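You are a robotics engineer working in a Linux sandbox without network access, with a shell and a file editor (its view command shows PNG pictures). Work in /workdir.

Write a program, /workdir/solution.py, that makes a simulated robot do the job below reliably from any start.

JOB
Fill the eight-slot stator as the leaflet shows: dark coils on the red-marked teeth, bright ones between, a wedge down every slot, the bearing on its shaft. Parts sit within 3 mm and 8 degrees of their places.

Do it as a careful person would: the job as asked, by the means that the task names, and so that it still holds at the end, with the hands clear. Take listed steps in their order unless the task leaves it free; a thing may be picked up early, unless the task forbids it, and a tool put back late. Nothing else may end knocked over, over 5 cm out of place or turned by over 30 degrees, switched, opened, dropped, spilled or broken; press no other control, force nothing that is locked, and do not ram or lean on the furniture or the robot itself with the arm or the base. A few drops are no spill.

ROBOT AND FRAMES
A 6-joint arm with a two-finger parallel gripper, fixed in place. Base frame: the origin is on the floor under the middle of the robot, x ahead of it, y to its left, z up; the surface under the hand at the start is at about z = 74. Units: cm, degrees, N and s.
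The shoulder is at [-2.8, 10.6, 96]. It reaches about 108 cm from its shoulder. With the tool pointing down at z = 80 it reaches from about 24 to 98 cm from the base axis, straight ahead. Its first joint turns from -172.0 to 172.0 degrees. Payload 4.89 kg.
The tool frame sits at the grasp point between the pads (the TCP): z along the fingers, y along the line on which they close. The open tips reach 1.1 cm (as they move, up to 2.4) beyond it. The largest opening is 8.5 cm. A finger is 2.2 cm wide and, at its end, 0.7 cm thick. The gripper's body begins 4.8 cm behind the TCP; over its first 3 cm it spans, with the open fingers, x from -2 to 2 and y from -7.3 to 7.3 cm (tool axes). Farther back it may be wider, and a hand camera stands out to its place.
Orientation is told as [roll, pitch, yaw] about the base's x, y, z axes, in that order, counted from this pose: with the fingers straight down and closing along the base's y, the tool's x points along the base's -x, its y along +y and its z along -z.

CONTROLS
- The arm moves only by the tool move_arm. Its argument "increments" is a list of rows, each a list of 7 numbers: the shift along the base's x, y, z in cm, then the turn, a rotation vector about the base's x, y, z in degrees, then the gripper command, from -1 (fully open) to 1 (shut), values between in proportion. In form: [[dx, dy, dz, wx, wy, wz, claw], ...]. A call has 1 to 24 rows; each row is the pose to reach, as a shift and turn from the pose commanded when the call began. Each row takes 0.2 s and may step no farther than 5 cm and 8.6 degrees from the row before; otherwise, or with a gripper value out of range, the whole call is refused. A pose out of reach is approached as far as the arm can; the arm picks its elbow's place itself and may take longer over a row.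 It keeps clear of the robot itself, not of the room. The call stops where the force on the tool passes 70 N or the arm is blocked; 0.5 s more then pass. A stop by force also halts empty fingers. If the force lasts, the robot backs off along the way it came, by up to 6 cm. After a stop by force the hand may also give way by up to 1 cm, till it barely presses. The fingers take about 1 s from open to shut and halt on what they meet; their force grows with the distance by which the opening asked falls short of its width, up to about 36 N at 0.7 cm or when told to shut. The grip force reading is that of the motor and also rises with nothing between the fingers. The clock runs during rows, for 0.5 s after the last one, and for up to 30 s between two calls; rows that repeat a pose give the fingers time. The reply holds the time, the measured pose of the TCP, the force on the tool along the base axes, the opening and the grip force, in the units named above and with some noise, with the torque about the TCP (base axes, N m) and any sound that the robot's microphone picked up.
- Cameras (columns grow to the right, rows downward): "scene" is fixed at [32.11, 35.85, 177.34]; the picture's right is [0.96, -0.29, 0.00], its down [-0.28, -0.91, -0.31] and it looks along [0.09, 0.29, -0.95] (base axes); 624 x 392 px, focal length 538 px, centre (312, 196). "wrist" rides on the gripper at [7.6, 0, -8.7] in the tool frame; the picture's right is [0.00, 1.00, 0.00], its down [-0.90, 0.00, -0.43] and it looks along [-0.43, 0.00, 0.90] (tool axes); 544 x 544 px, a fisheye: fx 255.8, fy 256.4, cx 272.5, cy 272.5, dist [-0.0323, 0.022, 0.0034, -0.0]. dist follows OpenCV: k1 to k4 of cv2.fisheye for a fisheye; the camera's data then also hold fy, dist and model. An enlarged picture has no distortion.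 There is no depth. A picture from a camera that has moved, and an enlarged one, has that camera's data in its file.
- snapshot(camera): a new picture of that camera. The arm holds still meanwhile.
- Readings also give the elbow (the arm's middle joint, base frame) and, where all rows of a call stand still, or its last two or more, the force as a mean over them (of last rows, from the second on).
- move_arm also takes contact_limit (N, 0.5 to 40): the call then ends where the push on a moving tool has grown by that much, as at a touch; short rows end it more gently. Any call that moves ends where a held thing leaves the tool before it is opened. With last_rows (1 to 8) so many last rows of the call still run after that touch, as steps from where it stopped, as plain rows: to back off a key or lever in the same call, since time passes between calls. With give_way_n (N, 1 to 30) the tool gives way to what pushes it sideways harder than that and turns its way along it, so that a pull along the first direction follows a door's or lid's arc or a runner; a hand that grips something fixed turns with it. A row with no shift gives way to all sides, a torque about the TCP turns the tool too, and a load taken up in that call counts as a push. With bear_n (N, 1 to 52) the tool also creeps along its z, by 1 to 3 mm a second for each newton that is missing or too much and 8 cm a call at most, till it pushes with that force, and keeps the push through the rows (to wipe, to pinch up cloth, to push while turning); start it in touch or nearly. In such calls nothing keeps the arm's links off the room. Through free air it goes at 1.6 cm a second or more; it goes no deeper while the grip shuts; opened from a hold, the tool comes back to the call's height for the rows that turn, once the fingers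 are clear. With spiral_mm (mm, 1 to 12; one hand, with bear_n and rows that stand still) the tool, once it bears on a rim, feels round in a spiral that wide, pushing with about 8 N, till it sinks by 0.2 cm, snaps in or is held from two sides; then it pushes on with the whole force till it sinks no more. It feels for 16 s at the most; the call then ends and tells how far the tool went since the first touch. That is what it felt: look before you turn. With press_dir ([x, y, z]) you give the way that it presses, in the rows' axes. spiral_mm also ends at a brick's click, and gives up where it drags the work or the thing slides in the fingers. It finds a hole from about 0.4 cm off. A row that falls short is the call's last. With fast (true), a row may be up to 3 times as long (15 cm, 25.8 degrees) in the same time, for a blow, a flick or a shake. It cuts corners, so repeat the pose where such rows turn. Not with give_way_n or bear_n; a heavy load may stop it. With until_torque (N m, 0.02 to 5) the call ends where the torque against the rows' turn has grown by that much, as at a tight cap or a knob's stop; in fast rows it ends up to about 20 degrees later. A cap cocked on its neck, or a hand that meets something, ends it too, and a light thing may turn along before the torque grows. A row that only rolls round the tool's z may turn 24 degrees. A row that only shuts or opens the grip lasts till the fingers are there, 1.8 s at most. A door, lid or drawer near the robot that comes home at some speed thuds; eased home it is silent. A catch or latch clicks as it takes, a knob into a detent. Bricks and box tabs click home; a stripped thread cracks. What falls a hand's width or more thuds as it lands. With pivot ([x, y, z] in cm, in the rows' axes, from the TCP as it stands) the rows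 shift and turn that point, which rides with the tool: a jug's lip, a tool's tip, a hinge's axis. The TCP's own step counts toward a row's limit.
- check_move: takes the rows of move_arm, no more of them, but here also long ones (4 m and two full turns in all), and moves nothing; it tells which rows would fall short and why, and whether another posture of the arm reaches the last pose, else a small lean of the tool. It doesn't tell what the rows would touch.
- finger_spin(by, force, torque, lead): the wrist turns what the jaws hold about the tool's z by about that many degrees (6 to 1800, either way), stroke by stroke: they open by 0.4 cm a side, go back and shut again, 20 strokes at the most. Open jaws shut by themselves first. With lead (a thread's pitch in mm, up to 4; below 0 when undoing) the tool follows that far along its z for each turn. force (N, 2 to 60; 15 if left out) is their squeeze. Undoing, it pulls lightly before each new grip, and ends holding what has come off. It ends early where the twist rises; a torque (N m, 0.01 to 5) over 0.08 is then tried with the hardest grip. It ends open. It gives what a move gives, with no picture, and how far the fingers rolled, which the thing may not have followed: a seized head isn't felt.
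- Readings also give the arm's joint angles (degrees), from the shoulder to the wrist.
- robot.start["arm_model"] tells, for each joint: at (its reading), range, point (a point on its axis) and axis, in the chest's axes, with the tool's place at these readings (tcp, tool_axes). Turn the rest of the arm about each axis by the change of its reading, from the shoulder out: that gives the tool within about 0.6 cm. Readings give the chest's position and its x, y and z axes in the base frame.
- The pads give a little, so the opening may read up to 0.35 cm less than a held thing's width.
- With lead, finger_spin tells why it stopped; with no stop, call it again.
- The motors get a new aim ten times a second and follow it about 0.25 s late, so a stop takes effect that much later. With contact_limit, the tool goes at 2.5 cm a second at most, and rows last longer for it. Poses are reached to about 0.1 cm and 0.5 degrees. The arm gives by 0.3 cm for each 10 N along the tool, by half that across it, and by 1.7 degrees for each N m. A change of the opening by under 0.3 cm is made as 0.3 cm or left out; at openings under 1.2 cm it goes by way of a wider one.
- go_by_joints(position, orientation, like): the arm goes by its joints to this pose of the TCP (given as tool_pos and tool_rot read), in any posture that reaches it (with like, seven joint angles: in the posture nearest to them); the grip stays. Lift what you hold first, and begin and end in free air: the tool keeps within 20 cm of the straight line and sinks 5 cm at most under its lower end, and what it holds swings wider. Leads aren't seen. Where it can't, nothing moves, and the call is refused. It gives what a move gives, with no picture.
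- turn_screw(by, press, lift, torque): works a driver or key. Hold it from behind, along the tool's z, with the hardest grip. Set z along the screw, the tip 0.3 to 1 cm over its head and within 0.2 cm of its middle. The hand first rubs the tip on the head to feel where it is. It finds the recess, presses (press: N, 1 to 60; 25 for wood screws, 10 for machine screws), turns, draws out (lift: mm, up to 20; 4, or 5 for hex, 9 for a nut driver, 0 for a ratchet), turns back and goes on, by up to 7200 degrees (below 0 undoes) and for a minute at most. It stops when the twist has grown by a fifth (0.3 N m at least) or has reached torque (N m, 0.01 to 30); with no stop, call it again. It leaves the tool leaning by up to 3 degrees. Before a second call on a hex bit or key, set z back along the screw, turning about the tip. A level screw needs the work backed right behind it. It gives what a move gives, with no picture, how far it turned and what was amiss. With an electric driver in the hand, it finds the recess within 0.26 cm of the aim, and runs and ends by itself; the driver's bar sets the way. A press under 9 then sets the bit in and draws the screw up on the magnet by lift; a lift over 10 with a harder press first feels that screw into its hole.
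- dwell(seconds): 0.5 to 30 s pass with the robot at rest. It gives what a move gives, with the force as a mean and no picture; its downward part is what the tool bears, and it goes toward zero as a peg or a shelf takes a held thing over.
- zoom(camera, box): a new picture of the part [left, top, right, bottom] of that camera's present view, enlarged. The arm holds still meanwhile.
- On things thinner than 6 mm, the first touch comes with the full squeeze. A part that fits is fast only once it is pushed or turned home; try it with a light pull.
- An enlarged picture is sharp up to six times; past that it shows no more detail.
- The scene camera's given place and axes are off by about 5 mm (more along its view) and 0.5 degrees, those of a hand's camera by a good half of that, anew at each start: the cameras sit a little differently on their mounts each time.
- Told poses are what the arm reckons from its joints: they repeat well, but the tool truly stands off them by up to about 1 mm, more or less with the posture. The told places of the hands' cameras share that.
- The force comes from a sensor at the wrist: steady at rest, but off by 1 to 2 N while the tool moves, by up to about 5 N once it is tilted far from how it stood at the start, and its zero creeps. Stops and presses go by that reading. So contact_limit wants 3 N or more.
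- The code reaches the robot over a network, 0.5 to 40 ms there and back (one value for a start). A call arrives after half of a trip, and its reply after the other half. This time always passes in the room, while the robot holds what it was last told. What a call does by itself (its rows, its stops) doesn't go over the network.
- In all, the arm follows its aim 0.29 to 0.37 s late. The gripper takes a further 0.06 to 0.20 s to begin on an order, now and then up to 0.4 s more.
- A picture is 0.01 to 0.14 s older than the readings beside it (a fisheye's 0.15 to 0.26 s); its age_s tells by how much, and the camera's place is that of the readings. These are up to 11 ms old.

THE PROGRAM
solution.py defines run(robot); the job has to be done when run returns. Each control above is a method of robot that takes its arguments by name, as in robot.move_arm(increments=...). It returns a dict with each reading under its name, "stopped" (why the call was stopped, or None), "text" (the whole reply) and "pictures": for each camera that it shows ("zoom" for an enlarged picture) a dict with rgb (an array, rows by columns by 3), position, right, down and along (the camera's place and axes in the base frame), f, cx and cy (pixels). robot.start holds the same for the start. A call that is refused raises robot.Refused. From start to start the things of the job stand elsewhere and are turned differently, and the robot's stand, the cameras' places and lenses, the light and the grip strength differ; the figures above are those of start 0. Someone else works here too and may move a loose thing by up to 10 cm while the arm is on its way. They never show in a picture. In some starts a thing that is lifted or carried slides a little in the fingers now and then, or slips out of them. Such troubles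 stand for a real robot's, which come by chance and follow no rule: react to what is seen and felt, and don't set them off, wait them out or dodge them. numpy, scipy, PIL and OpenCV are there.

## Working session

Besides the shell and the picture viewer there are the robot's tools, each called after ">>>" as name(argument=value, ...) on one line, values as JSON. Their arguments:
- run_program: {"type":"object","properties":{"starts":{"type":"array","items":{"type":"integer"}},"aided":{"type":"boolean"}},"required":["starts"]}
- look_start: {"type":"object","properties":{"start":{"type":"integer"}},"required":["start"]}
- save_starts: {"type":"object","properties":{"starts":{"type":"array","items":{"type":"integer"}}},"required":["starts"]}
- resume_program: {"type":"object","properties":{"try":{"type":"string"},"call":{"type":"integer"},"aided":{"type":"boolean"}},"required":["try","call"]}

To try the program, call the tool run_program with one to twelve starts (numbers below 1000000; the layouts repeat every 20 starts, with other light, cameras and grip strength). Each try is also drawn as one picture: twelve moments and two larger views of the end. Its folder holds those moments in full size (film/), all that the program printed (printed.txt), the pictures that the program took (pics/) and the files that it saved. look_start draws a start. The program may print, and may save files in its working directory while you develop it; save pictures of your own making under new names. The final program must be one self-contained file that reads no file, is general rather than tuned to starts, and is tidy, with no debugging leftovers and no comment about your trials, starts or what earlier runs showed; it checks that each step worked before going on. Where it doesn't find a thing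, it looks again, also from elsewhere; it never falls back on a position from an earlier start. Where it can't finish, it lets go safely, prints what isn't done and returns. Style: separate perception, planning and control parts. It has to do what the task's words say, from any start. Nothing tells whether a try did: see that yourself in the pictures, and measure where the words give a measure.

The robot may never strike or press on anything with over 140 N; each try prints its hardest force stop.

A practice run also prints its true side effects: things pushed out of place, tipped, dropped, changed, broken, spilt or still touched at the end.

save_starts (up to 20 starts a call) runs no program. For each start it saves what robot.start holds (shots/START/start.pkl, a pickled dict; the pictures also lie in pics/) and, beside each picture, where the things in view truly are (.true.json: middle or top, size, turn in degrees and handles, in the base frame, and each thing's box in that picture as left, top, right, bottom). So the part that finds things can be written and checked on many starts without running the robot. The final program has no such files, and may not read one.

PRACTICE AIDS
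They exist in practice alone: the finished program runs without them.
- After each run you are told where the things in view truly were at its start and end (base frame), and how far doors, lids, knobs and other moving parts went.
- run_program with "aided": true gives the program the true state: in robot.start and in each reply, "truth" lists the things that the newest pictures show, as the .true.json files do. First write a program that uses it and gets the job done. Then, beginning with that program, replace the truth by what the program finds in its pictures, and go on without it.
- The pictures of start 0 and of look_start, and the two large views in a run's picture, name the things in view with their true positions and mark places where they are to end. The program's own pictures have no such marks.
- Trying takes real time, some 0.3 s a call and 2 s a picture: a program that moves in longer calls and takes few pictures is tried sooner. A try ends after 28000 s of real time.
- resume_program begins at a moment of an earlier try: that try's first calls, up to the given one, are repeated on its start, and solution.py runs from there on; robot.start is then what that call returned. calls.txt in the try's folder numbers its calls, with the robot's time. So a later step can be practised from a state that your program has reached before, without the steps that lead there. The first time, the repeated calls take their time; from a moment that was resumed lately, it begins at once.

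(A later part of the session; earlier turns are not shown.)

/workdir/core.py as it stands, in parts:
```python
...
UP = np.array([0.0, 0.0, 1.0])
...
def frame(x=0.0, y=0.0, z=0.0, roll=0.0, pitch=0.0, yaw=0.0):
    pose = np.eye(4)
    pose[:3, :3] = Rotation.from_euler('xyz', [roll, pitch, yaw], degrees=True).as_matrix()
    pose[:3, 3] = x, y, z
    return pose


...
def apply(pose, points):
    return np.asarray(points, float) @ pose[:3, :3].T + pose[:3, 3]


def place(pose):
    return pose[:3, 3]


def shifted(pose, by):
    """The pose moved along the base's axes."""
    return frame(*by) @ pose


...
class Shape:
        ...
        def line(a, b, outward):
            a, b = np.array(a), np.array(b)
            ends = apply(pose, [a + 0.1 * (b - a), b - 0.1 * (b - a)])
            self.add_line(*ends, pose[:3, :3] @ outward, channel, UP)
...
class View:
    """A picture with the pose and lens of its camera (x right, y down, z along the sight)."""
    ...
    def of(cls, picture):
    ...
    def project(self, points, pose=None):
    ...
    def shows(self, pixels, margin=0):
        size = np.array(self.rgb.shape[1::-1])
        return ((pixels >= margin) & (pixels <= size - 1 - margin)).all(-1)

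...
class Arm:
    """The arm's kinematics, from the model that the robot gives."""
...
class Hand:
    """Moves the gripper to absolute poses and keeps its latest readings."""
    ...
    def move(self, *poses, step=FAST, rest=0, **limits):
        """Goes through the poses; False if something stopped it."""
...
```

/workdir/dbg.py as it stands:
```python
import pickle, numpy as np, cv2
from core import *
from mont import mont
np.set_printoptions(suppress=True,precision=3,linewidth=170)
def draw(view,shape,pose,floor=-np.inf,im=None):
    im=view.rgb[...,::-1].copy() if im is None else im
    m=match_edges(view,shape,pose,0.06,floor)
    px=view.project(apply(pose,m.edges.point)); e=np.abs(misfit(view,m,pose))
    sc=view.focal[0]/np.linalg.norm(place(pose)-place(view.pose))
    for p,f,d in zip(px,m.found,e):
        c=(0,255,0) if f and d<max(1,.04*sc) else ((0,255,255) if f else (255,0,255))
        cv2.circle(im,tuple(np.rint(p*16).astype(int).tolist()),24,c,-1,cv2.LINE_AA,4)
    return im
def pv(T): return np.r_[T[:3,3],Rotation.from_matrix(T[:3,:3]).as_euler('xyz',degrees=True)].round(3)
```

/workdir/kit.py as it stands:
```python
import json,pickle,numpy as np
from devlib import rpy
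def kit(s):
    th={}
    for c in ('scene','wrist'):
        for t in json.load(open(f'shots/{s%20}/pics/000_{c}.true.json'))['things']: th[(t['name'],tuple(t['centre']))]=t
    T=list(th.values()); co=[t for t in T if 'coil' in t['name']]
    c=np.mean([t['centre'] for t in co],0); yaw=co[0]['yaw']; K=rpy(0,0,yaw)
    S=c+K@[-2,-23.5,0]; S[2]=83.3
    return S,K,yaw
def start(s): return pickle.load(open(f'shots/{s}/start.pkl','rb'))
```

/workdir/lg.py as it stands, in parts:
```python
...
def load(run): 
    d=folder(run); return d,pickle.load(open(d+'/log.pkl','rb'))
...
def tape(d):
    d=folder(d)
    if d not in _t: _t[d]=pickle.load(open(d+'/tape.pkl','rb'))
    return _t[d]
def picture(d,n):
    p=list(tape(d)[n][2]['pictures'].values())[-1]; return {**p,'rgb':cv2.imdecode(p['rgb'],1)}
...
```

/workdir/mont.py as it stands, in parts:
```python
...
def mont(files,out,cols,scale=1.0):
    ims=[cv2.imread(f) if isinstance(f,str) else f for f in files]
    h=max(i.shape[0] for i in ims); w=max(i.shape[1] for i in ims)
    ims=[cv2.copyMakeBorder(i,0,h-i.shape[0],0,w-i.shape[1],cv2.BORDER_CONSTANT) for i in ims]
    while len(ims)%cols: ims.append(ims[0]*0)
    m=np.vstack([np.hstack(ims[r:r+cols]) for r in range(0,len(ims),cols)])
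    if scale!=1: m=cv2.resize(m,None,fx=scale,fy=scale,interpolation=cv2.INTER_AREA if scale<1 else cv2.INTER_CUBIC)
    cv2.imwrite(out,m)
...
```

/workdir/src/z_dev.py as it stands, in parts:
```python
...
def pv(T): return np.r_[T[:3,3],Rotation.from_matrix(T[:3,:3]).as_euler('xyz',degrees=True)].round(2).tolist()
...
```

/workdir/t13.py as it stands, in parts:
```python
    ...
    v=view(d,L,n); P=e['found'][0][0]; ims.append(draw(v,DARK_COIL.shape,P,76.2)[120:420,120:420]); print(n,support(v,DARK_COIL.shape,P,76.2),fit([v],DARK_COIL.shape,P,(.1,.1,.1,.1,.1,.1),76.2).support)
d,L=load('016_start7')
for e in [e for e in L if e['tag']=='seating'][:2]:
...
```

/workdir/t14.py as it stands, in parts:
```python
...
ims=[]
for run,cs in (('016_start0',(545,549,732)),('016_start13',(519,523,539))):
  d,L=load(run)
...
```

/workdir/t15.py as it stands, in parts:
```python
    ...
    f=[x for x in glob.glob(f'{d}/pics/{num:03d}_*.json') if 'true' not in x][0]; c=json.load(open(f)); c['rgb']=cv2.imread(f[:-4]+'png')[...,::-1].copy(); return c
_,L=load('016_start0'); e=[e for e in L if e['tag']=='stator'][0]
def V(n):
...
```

>>> run_program(starts=[0], aided=true)

```text
start 0: the program ran to its end; ended at 5 s after 100 calls; force stops 0; side effects: none; picture: runs/017_start0/film.png
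truly, at the start (base frame, cm): dark running coil middle [23.7, 77.4, 77.4], turned 45.0 degrees; broad bamboo wedge middle [56.9, 44.2, 76.8], turned 45.0 degrees; bright starting coil middle [28.6, 82.4, 77.4], turned 45.0 degrees; broad bamboo wedge middle [60.5, 40.7, 76.8], turned 45.0 degrees; dark running coil middle [32.2, 78.8, 77.4], turned 45.0 degrees; broad bamboo wedge middle [64.0, 37.1, 76.8], turned 45.0 degrees; bright starting coil middle [27.2, 73.9, 77.4], turned 45.0 degrees; broad bamboo wedge middle [67.5, 33.6, 76.8], turned 45.0 degrees; dark running coil middle [30.8, 70.4, 77.4], turned 45.0 degrees; broad bamboo wedge middle [61.9, 49.1, 76.8], turned 45.0 degrees; bright starting coil middle [35.7, 75.3, 77.4], turned 45.0 degrees; broad bamboo wedge middle [65.4, 45.6, 76.8], turned 45.0 degrees; dark running coil middle [39.2, 71.8, 77.4], turned 45.0 degrees; broad bamboo wedge middle [68.9, 42.1, 76.8], turned 45.0 degrees; bright starting coil middle [34.3, 66.8, 77.4], turned 45.0 degrees; broad bamboo wedge middle [72.5, 38.5, 76.8], turned 45.0 degrees
truly, at the end (base frame, cm): dark running coil middle [23.7, 77.4, 77.4], turned 45.0 degrees; broad bamboo wedge middle [56.9, 44.2, 76.8], turned 45.0 degrees; bright starting coil middle [28.6, 82.4, 77.4], turned 45.0 degrees; broad bamboo wedge middle [60.5, 40.7, 76.8], turned 45.0 degrees; dark running coil middle [32.2, 78.8, 77.4], turned 45.0 degrees; broad bamboo wedge middle [64.0, 37.1, 76.8], turned 45.0 degrees; bright starting coil middle [27.2, 73.9, 77.4], turned 45.0 degrees; broad bamboo wedge middle [67.5, 33.6, 76.8], turned 45.0 degrees; dark running coil middle [30.8, 70.4, 77.4], turned 45.0 degrees; broad bamboo wedge middle [61.9, 49.1, 76.8], turned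 45.0 degrees; bright starting coil middle [35.7, 75.3, 77.4], turned 45.0 degrees; broad bamboo wedge middle [65.4, 45.6, 76.8], turned 45.0 degrees; dark running coil middle [39.2, 71.8, 77.4], turned 45.0 degrees; broad bamboo wedge middle [68.9, 42.1, 76.8], turned 45.0 degrees; bright starting coil middle [34.3, 66.8, 77.4], turned 45.0 degrees; broad bamboo wedge middle [72.5, 38.5, 76.8], turned 45.0 degrees
every row is in reach ['stopped', 'text', 'every row is in reach', 'pictures']
every row is in reach
98 0
(np.float64(2.040878629308206e-14), np.float64(1.2913699651485123e-15)) time_s: 5.2
tool_pos: [64.27, 38.43, 99.95]
tool_rot: [32.8, -44.6, 100.0]
conta [10.0, 46.6, 0.0, 49.4, 53.8, 53.9, -118.1]
real 9 calls 100 events [(100, 'event', 'row 18: the arm was')]
```

```bash
cd /workdir; python3 - <<'E'
from lg import *
T=tape('017_start0'); print(T[100][2]['text'][:900]); print(len(T[100][1]['increments']))
r=np.load('x_ready.npy'); print(pv(shifted(r,15*UP)))
E
```

```text
time_s: 5.2
tool_pos: [64.27, 38.43, 99.95]
tool_rot: [32.8, -44.6, 100.0]
contact_force: [0.1, 0.2, 0.7]
moment: [-0.03, -0.02, -0.01]
finger_gap: 8.52
grasp_force: 0.1
joint angles: [10.0, 46.6, 0.0, 49.4, 53.8, 53.9, -118.1]
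elbow: [36.3, 6.1, 125.19]
joints allow a turn about the tool's z of: [290.0, -50.0]
the forearm leant on something, up to 54 N
chest position: [-0.05, 0.02, 95.99]
chest axes: [[1.0, -0.0001, 0.0005], [0.0001, 1.0, -0.0002], [-0.0005, 0.0002, 1.0]]
stops so far: 1
stopped in row 18: the arm was blocked; the commanded pose is now the measured one
19
[ 66.355  37.658  98.631  30.586 -49.837 110.368]
```

```bash
cd /workdir; ls runs/017_start0/film; python3 - <<'E'
from lg import *
import glob
im=cv2.imread('runs/017_start0/film.png'); print(im.shape)
mont([im[600:,:],cv2.resize(np.hstack([cv2.imread('start0/pics/000_wrist.png'),cv2.resize(cv2.imread('start0/pics/000_scene.png'),(866,544))]),(1280,494))],'pics/a.png',1)
st=tape('017_start0')[0][2]; print(st['arm_model'])
E
```

```text
00_0s.png
01_0s.png
02_0s.png
03_5s.png
04_5s.png
05_5s.png
06_5s.png
07_5s.png
08_5s.png
09_5s.png
10_5s.png
11_5s.png
(1000, 1280, 3)
{'at': [39.71, 9.14, 0.0, 79.25, 88.4, 90.02, 39.72], 'range': [[-170.0, 170.0], [-95.0, 112.0], [0.0, 0.0], [2.0, 164.0], [-66.0, 273.0], [-170.0, 170.0], [-175.0, 175.0]], 'point': [[6.0, 0.0, 0.0], [-2.82, 10.62, 0.0], [-2.82, 10.62, 0.0], [10.75, 4.85, 41.96], [40.89, 29.89, 43.06], [32.77, 39.66, 43.06], [40.47, 46.05, 33.06]], 'axis': [[0.0, 0.0, 1.0], [-0.639, 0.7692, 0.0], [0.0, 0.0, 0.0], [-0.639, 0.7692, 0.0], [0.639, -0.7692, 0.0], [-0.7692, -0.639, -0.0002], [0.0004, -0.0001, -1.0]], 'slides': [False, False, False, False, False, False, False], 'tcp': [40.47, 46.05, 18.86], 'tool_axes': [[-1.0, 0.0001, -0.0004], [0.0001, 1.0, -0.0001], [0.0004, -0.0001, -1.0]]}
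```

View /workdir/pics/a.png

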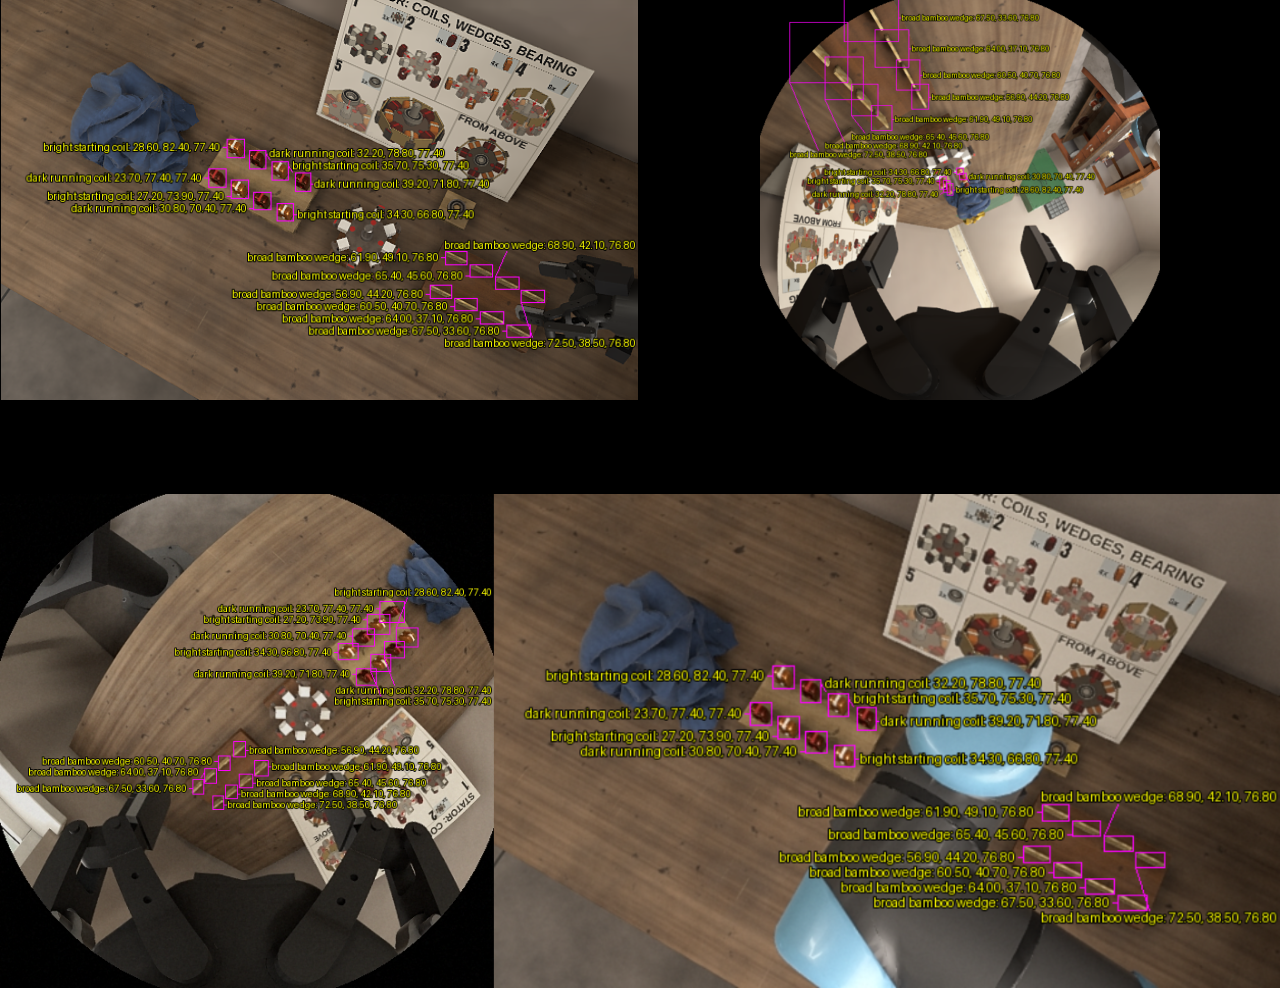

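```bash
cd /workdir; cat > hook.py <<'E'
def _run(robot):
    hand=Hand(robot); p=place(hand.aim)
    for yaw in (-40,20,95):
        hand.move(frame(40,40,112,yaw=yaw)@frame(pitch=-25),rest=2); robot.snapshot(camera='wrist')
E
python3 - <<'E'
from lg import *
st=tape('017_start0')[0][2]; arm=Arm(st)
j=np.array([10.0, 46.6, 49.4, 53.8, 53.9, -118.1])
turns = Rotation.from_rotvec(arm.axes * (j - arm.home)[:, None], degrees=True); chain=np.eye(4)
for turn,axis,point in zip(turns.as_matrix(),arm.axes,arm.points):
    print(apply(chain,point).round(1),(chain[:3,:3]@axis).round(2)); link=np.eye(4); link[:3,:3],link[:3,3]=turn,point-turn@point; chain=chain@link
E
```

```text
[ 6.  0. 96.] [0. 0. 1.]
[ 3.6 13.6 96. ] [-0.17  0.98  0.  ]
[ 36.3   6.1 125.2] [-0.17  0.98 -0.  ]
[ 74.7  12.8 121.1] [ 0.17 -0.98 -0.  ]
[ 72.5  25.3 121.1] [-0.73 -0.13  0.67]
[ 73.4  31.5 108.4] [-0.64  0.49 -0.6 ]
```

>>> run_program(starts=[0,13])

```text
start 0: the program ran to its end; ended at 8 s after 6 calls; force stops 0; side effects: none; picture: runs/018_start0/film.png
truly, at the start (base frame, cm): dark running coil middle [23.7, 77.4, 77.4], turned 45.0 degrees; broad bamboo wedge middle [56.9, 44.2, 76.8], turned 45.0 degrees; bright starting coil middle [28.6, 82.4, 77.4], turned 45.0 degrees; broad bamboo wedge middle [60.5, 40.7, 76.8], turned 45.0 degrees; dark running coil middle [32.2, 78.8, 77.4], turned 45.0 degrees; broad bamboo wedge middle [64.0, 37.1, 76.8], turned 45.0 degrees; bright starting coil middle [27.2, 73.9, 77.4], turned 45.0 degrees; broad bamboo wedge middle [67.5, 33.6, 76.8], turned 45.0 degrees; dark running coil middle [30.8, 70.4, 77.4], turned 45.0 degrees; broad bamboo wedge middle [61.9, 49.1, 76.8], turned 45.0 degrees; bright starting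 coil middle [35.7, 75.3, 77.4], turned 45.0 degrees; broad bamboo wedge middle [65.4, 45.6, 76.8], turned 45.0 degrees; dark running coil middle [39.2, 71.8, 77.4], turned 45.0 degrees; broad bamboo wedge middle [68.9, 42.1, 76.8], turned 45.0 degrees; bright starting coil middle [34.3, 66.8, 77.4], turned 45.0 degrees; broad bamboo wedge middle [72.5, 38.5, 76.8], turned 45.0 degrees
truly, at the end (base frame, cm): dark running coil middle [23.7, 77.4, 77.4], turned 45.0 degrees; broad bamboo wedge middle [56.9, 44.2, 76.8], turned 45.0 degrees; bright starting coil middle [28.6, 82.4, 77.4], turned 45.0 degrees; broad bamboo wedge middle [60.5, 40.7, 76.8], turned 45.0 degrees; dark running coil middle [32.2, 78.8, 77.4], turned 45.0 degrees; broad bamboo wedge middle [64.0, 37.1, 76.8], turned 45.0 degrees; bright starting coil middle [27.2, 73.9, 77.4], turned 45.0 degrees; broad bamboo wedge middle [67.5, 33.6, 76.8], turned 45.0 degrees; dark running coil middle [30.8, 70.4, 77.4], turned 45.0 degrees; broad bamboo wedge middle [61.9, 49.1, 76.8], turned 45.0 degrees; bright starting coil middle [35.7, 75.3, 77.4], turned 45.0 degrees; broad bamboo wedge middle [65.4, 45.6, 76.8], turned 45.0 degrees; dark running coil middle [39.2, 71.8, 77.4], turned 45.0 degrees; broad bamboo wedge middle [68.9, 42.1, 76.8], turned 45.0 degrees; bright starting coil middle [34.3, 66.8, 77.4], turned 45.0 degrees; broad bamboo wedge middle [72.5, 38.5, 76.8], turned 45.0 degrees
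real 7 calls 6 events []

start 13: the program ran to its end; ended at 8 s after 6 calls; force stops 0; side effects: none; picture: runs/018_start13/film.png
truly, at the start (base frame, cm): dark running coil middle [16.6, 91.6, 77.4], turned 45.0 degrees; broad bamboo wedge middle [49.9, 58.3, 76.8], turned 45.0 degrees; bright starting coil middle [21.6, 96.5, 77.4], turned 45.0 degrees; broad bamboo wedge middle [53.4, 54.8, 76.8], turned 45.0 degrees; dark running coil middle [25.1, 93.0, 77.4], turned 45.0 degrees; broad bamboo wedge middle [56.9, 51.3, 76.8], turned 45.0 degrees; bright starting coil middle [20.2, 88.0, 77.4], turned 45.0 degrees; broad bamboo wedge middle [60.5, 47.7, 76.8], turned 45.0 degrees; dark running coil middle [23.7, 84.5, 77.4], turned 45.0 degrees; broad bamboo wedge middle [54.8, 63.3, 76.8], turned 45.0 degrees; bright starting coil middle [28.6, 89.4, 77.4], turned 45.0 degrees; broad bamboo wedge middle [58.3, 59.7, 76.8], turned 45.0 degrees; dark running coil middle [32.2, 85.9, 77.4], turned 45.0 degrees; broad bamboo wedge middle [61.9, 56.2, 76.8], turned 45.0 degrees; bright starting coil middle [27.2, 81.0, 77.4], turned 45.0 degrees; broad bamboo wedge middle [65.4, 52.7, 76.8], turned 45.0 degrees
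truly, at the end (base frame, cm): dark running coil middle [16.6, 91.6, 77.4], turned 45.0 degrees; broad bamboo wedge middle [49.9, 58.3, 76.8], turned 45.0 degrees; bright starting coil middle [21.6, 96.5, 77.4], turned 45.0 degrees; broad bamboo wedge middle [53.4, 54.8, 76.8], turned 45.0 degrees; dark running coil middle [25.1, 93.0, 77.4], turned 45.0 degrees; broad bamboo wedge middle [56.9, 51.3, 76.8], turned 45.0 degrees; bright starting coil middle [20.2, 88.0, 77.4], turned 45.0 degrees; broad bamboo wedge middle [60.5, 47.7, 76.8], turned 45.0 degrees; dark running coil middle [23.7, 84.5, 77.4], turned 45.0 degrees; broad bamboo wedge middle [54.8, 63.3, 76.8], turned 45.0 degrees; bright starting coil middle [28.6, 89.4, 77.4], turned 45.0 degrees; broad bamboo wedge middle [58.3, 59.7, 76.8], turned 45.0 degrees; dark running coil middle [32.2, 85.9, 77.4], turned 45.0 degrees; broad bamboo wedge middle [61.9, 56.2, 76.8], turned 45.0 degrees; bright starting coil middle [27.2, 81.0, 77.4], turned 45.0 degrees; broad bamboo wedge middle [65.4, 52.7, 76.8], turned 45.0 degrees
real 7 calls 6 events []
```

```bash
cd /workdir; python3 - <<'E'
from lg import *
ims=[]
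for run in ('018_start0','018_start13'):
    for n in (2,4,6):
        v=View.of(picture(run,n)); im=v.rgb[...,::-1].copy()
        for x in range(0,130,10):
            for y in range(-20,130,10):
                p=v.project([x,y,74.0])
                if v.shows(p) and (x%20==0 and y%20==0): cv2.circle(im,tuple(np.rint(p).astype(int).tolist()),2,(0,255,0),-1); cv2.putText(im,f'{x},{y}',tuple((np.rint(p)+3).astype(int).tolist()),0,0.3,(0,255,255),1) if x>=60 or y>=80 else 0
        ims.append(im)
mont(ims,'pics/a.png',3,0.9)
E
```

```text
(no output)
```

View /workdir/pics/a.png

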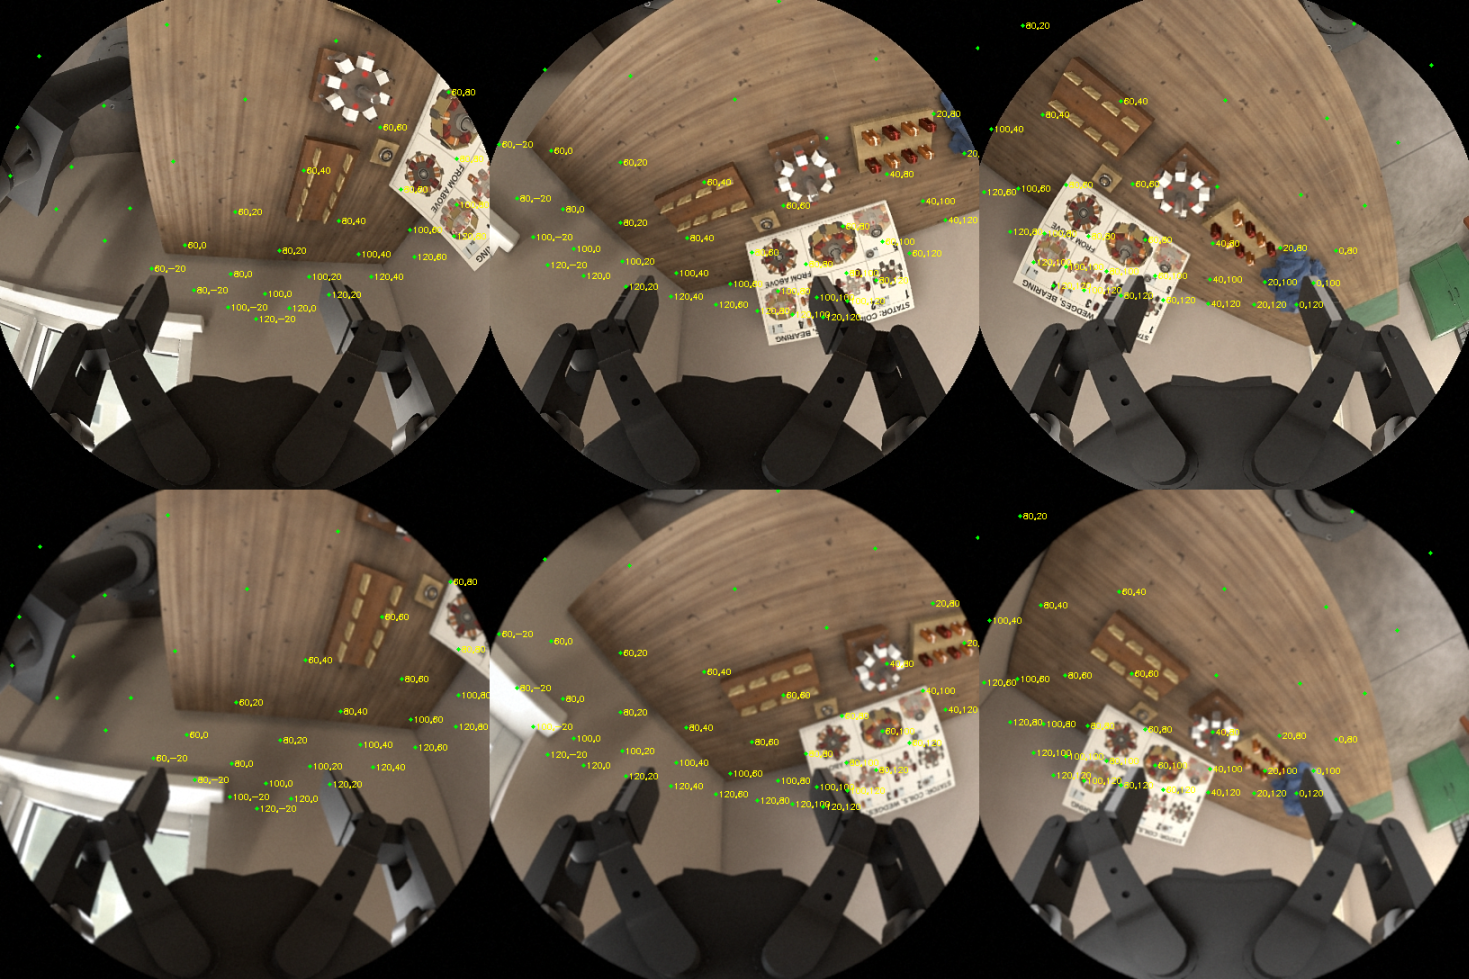

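```bash
cd /workdir; rm hook.py; python3 - <<'E'
from lg import *
from kit import kit,start
for run in ('016_start0','016_start7','016_start13'):
    print(run,[(n,[l for l in r['text'].split('\n') if 'leant' in l]) for n,(a,b,r) in enumerate(tape(run)) if 'leant' in r.get('text','')])
ims=[]
for s in range(20):
    st=start(s); S,K,yaw=kit(s); B=frame(S[0],S[1],74,yaw=yaw)
    v=View.of(st['pictures']['wrist']); 
    g=np.dstack(np.meshgrid(np.arange(75,-75,-.5),np.arange(50,-60,-.5)))[...,::-1]
    P=apply(B,np.dstack([g,0*g[...,0]])); px=v.project(P).astype(np.float32)
    im=cv2.remap(v.rgb,px,None,cv2.INTER_LINEAR)[...,::-1].copy()
    cv2.line(im,(254,0),(254,220),(0,255,0),1); cv2.line(im,(0,34),(300,34),(0,255,0),1); cv2.putText(im,f'{s} {yaw:.0f}',(3,210),0,.5,(0,255,255),1); ims.append(im)
mont(ims,'pics/a.png',5)
E
```

```text
016_start0 []
016_start7 []
016_start13 []
```

View /workdir/pics/a.png

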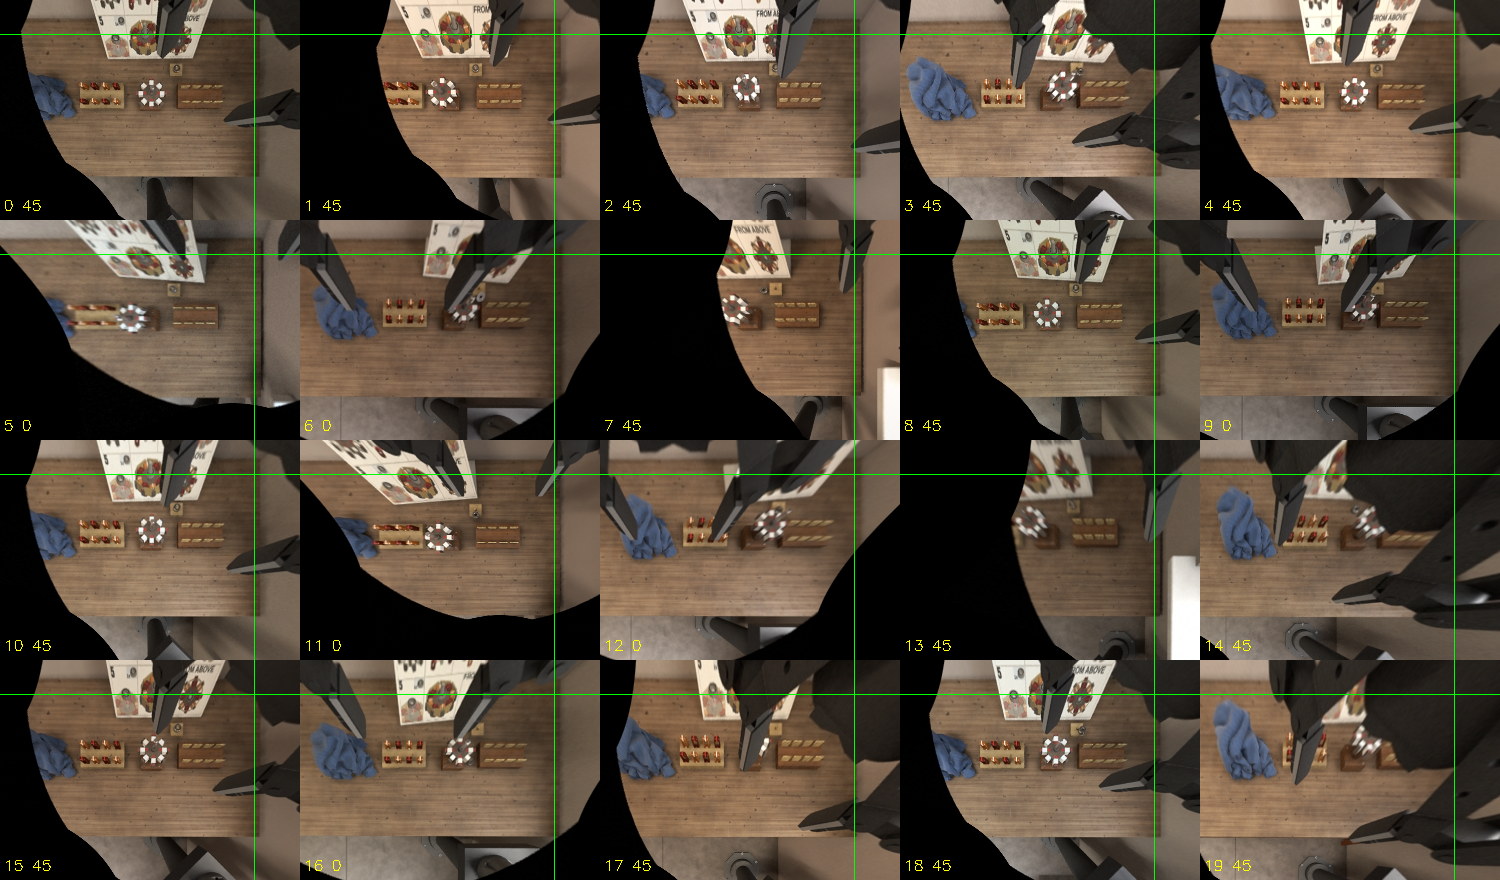

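```bash
cd /workdir; python3 - <<'E'
from lg import *
from kit import kit,start
ims=[]
for run,s in (('018_start0',0),('018_start13',13)):
    v=View.of(picture(run,2)); ims.append(cv2.resize(v.rgb[290:410,150:290,::-1],None,fx=4,fy=4,interpolation=cv2.INTER_CUBIC))
mont(ims,'pics/a.png',2)
E
```

```text
(no output)
```

View /workdir/pics/a.png

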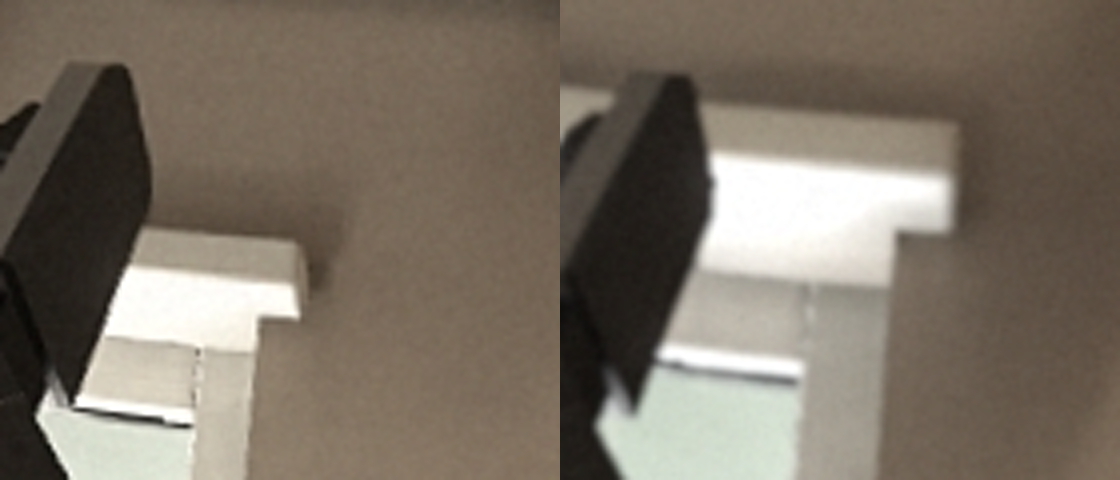

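```bash
cd /workdir; python3 - <<'E'
from lg import *
from kit import kit,start
V=[];B=[]
for run,s in (('018_start0',0),('018_start13',13)):
    V.append(View.of(picture(run,2))); S,K,yaw=kit(s); B.append(frame(S[0],S[1],74,yaw=yaw))
for name,px in (('front top',[(294,284),(952-560,177)]),('front bottom',[(294,240),(958-560,123)]),('wall top',[(298,317),(948-560,230)])):
    px=np.array(px)/4+(150,290)
    r=least_squares(lambda p:np.concatenate([v.project(apply(b,p))-q for v,b,q in zip(V,B,px)]),[-10,-55,15]); print(name,r.x,r.fun.round(1))
E
```

```text
front top [-23.212 -50.699  23.861] [ 0.3  0.2 -0.2 -0.2]
front bottom [-23.163 -49.77   21.67 ] [ 0.9  0.7 -0.7 -0.6]
wall top [-23.363 -55.741  24.227] [ 0.2  0.2 -0.2 -0.2]
```

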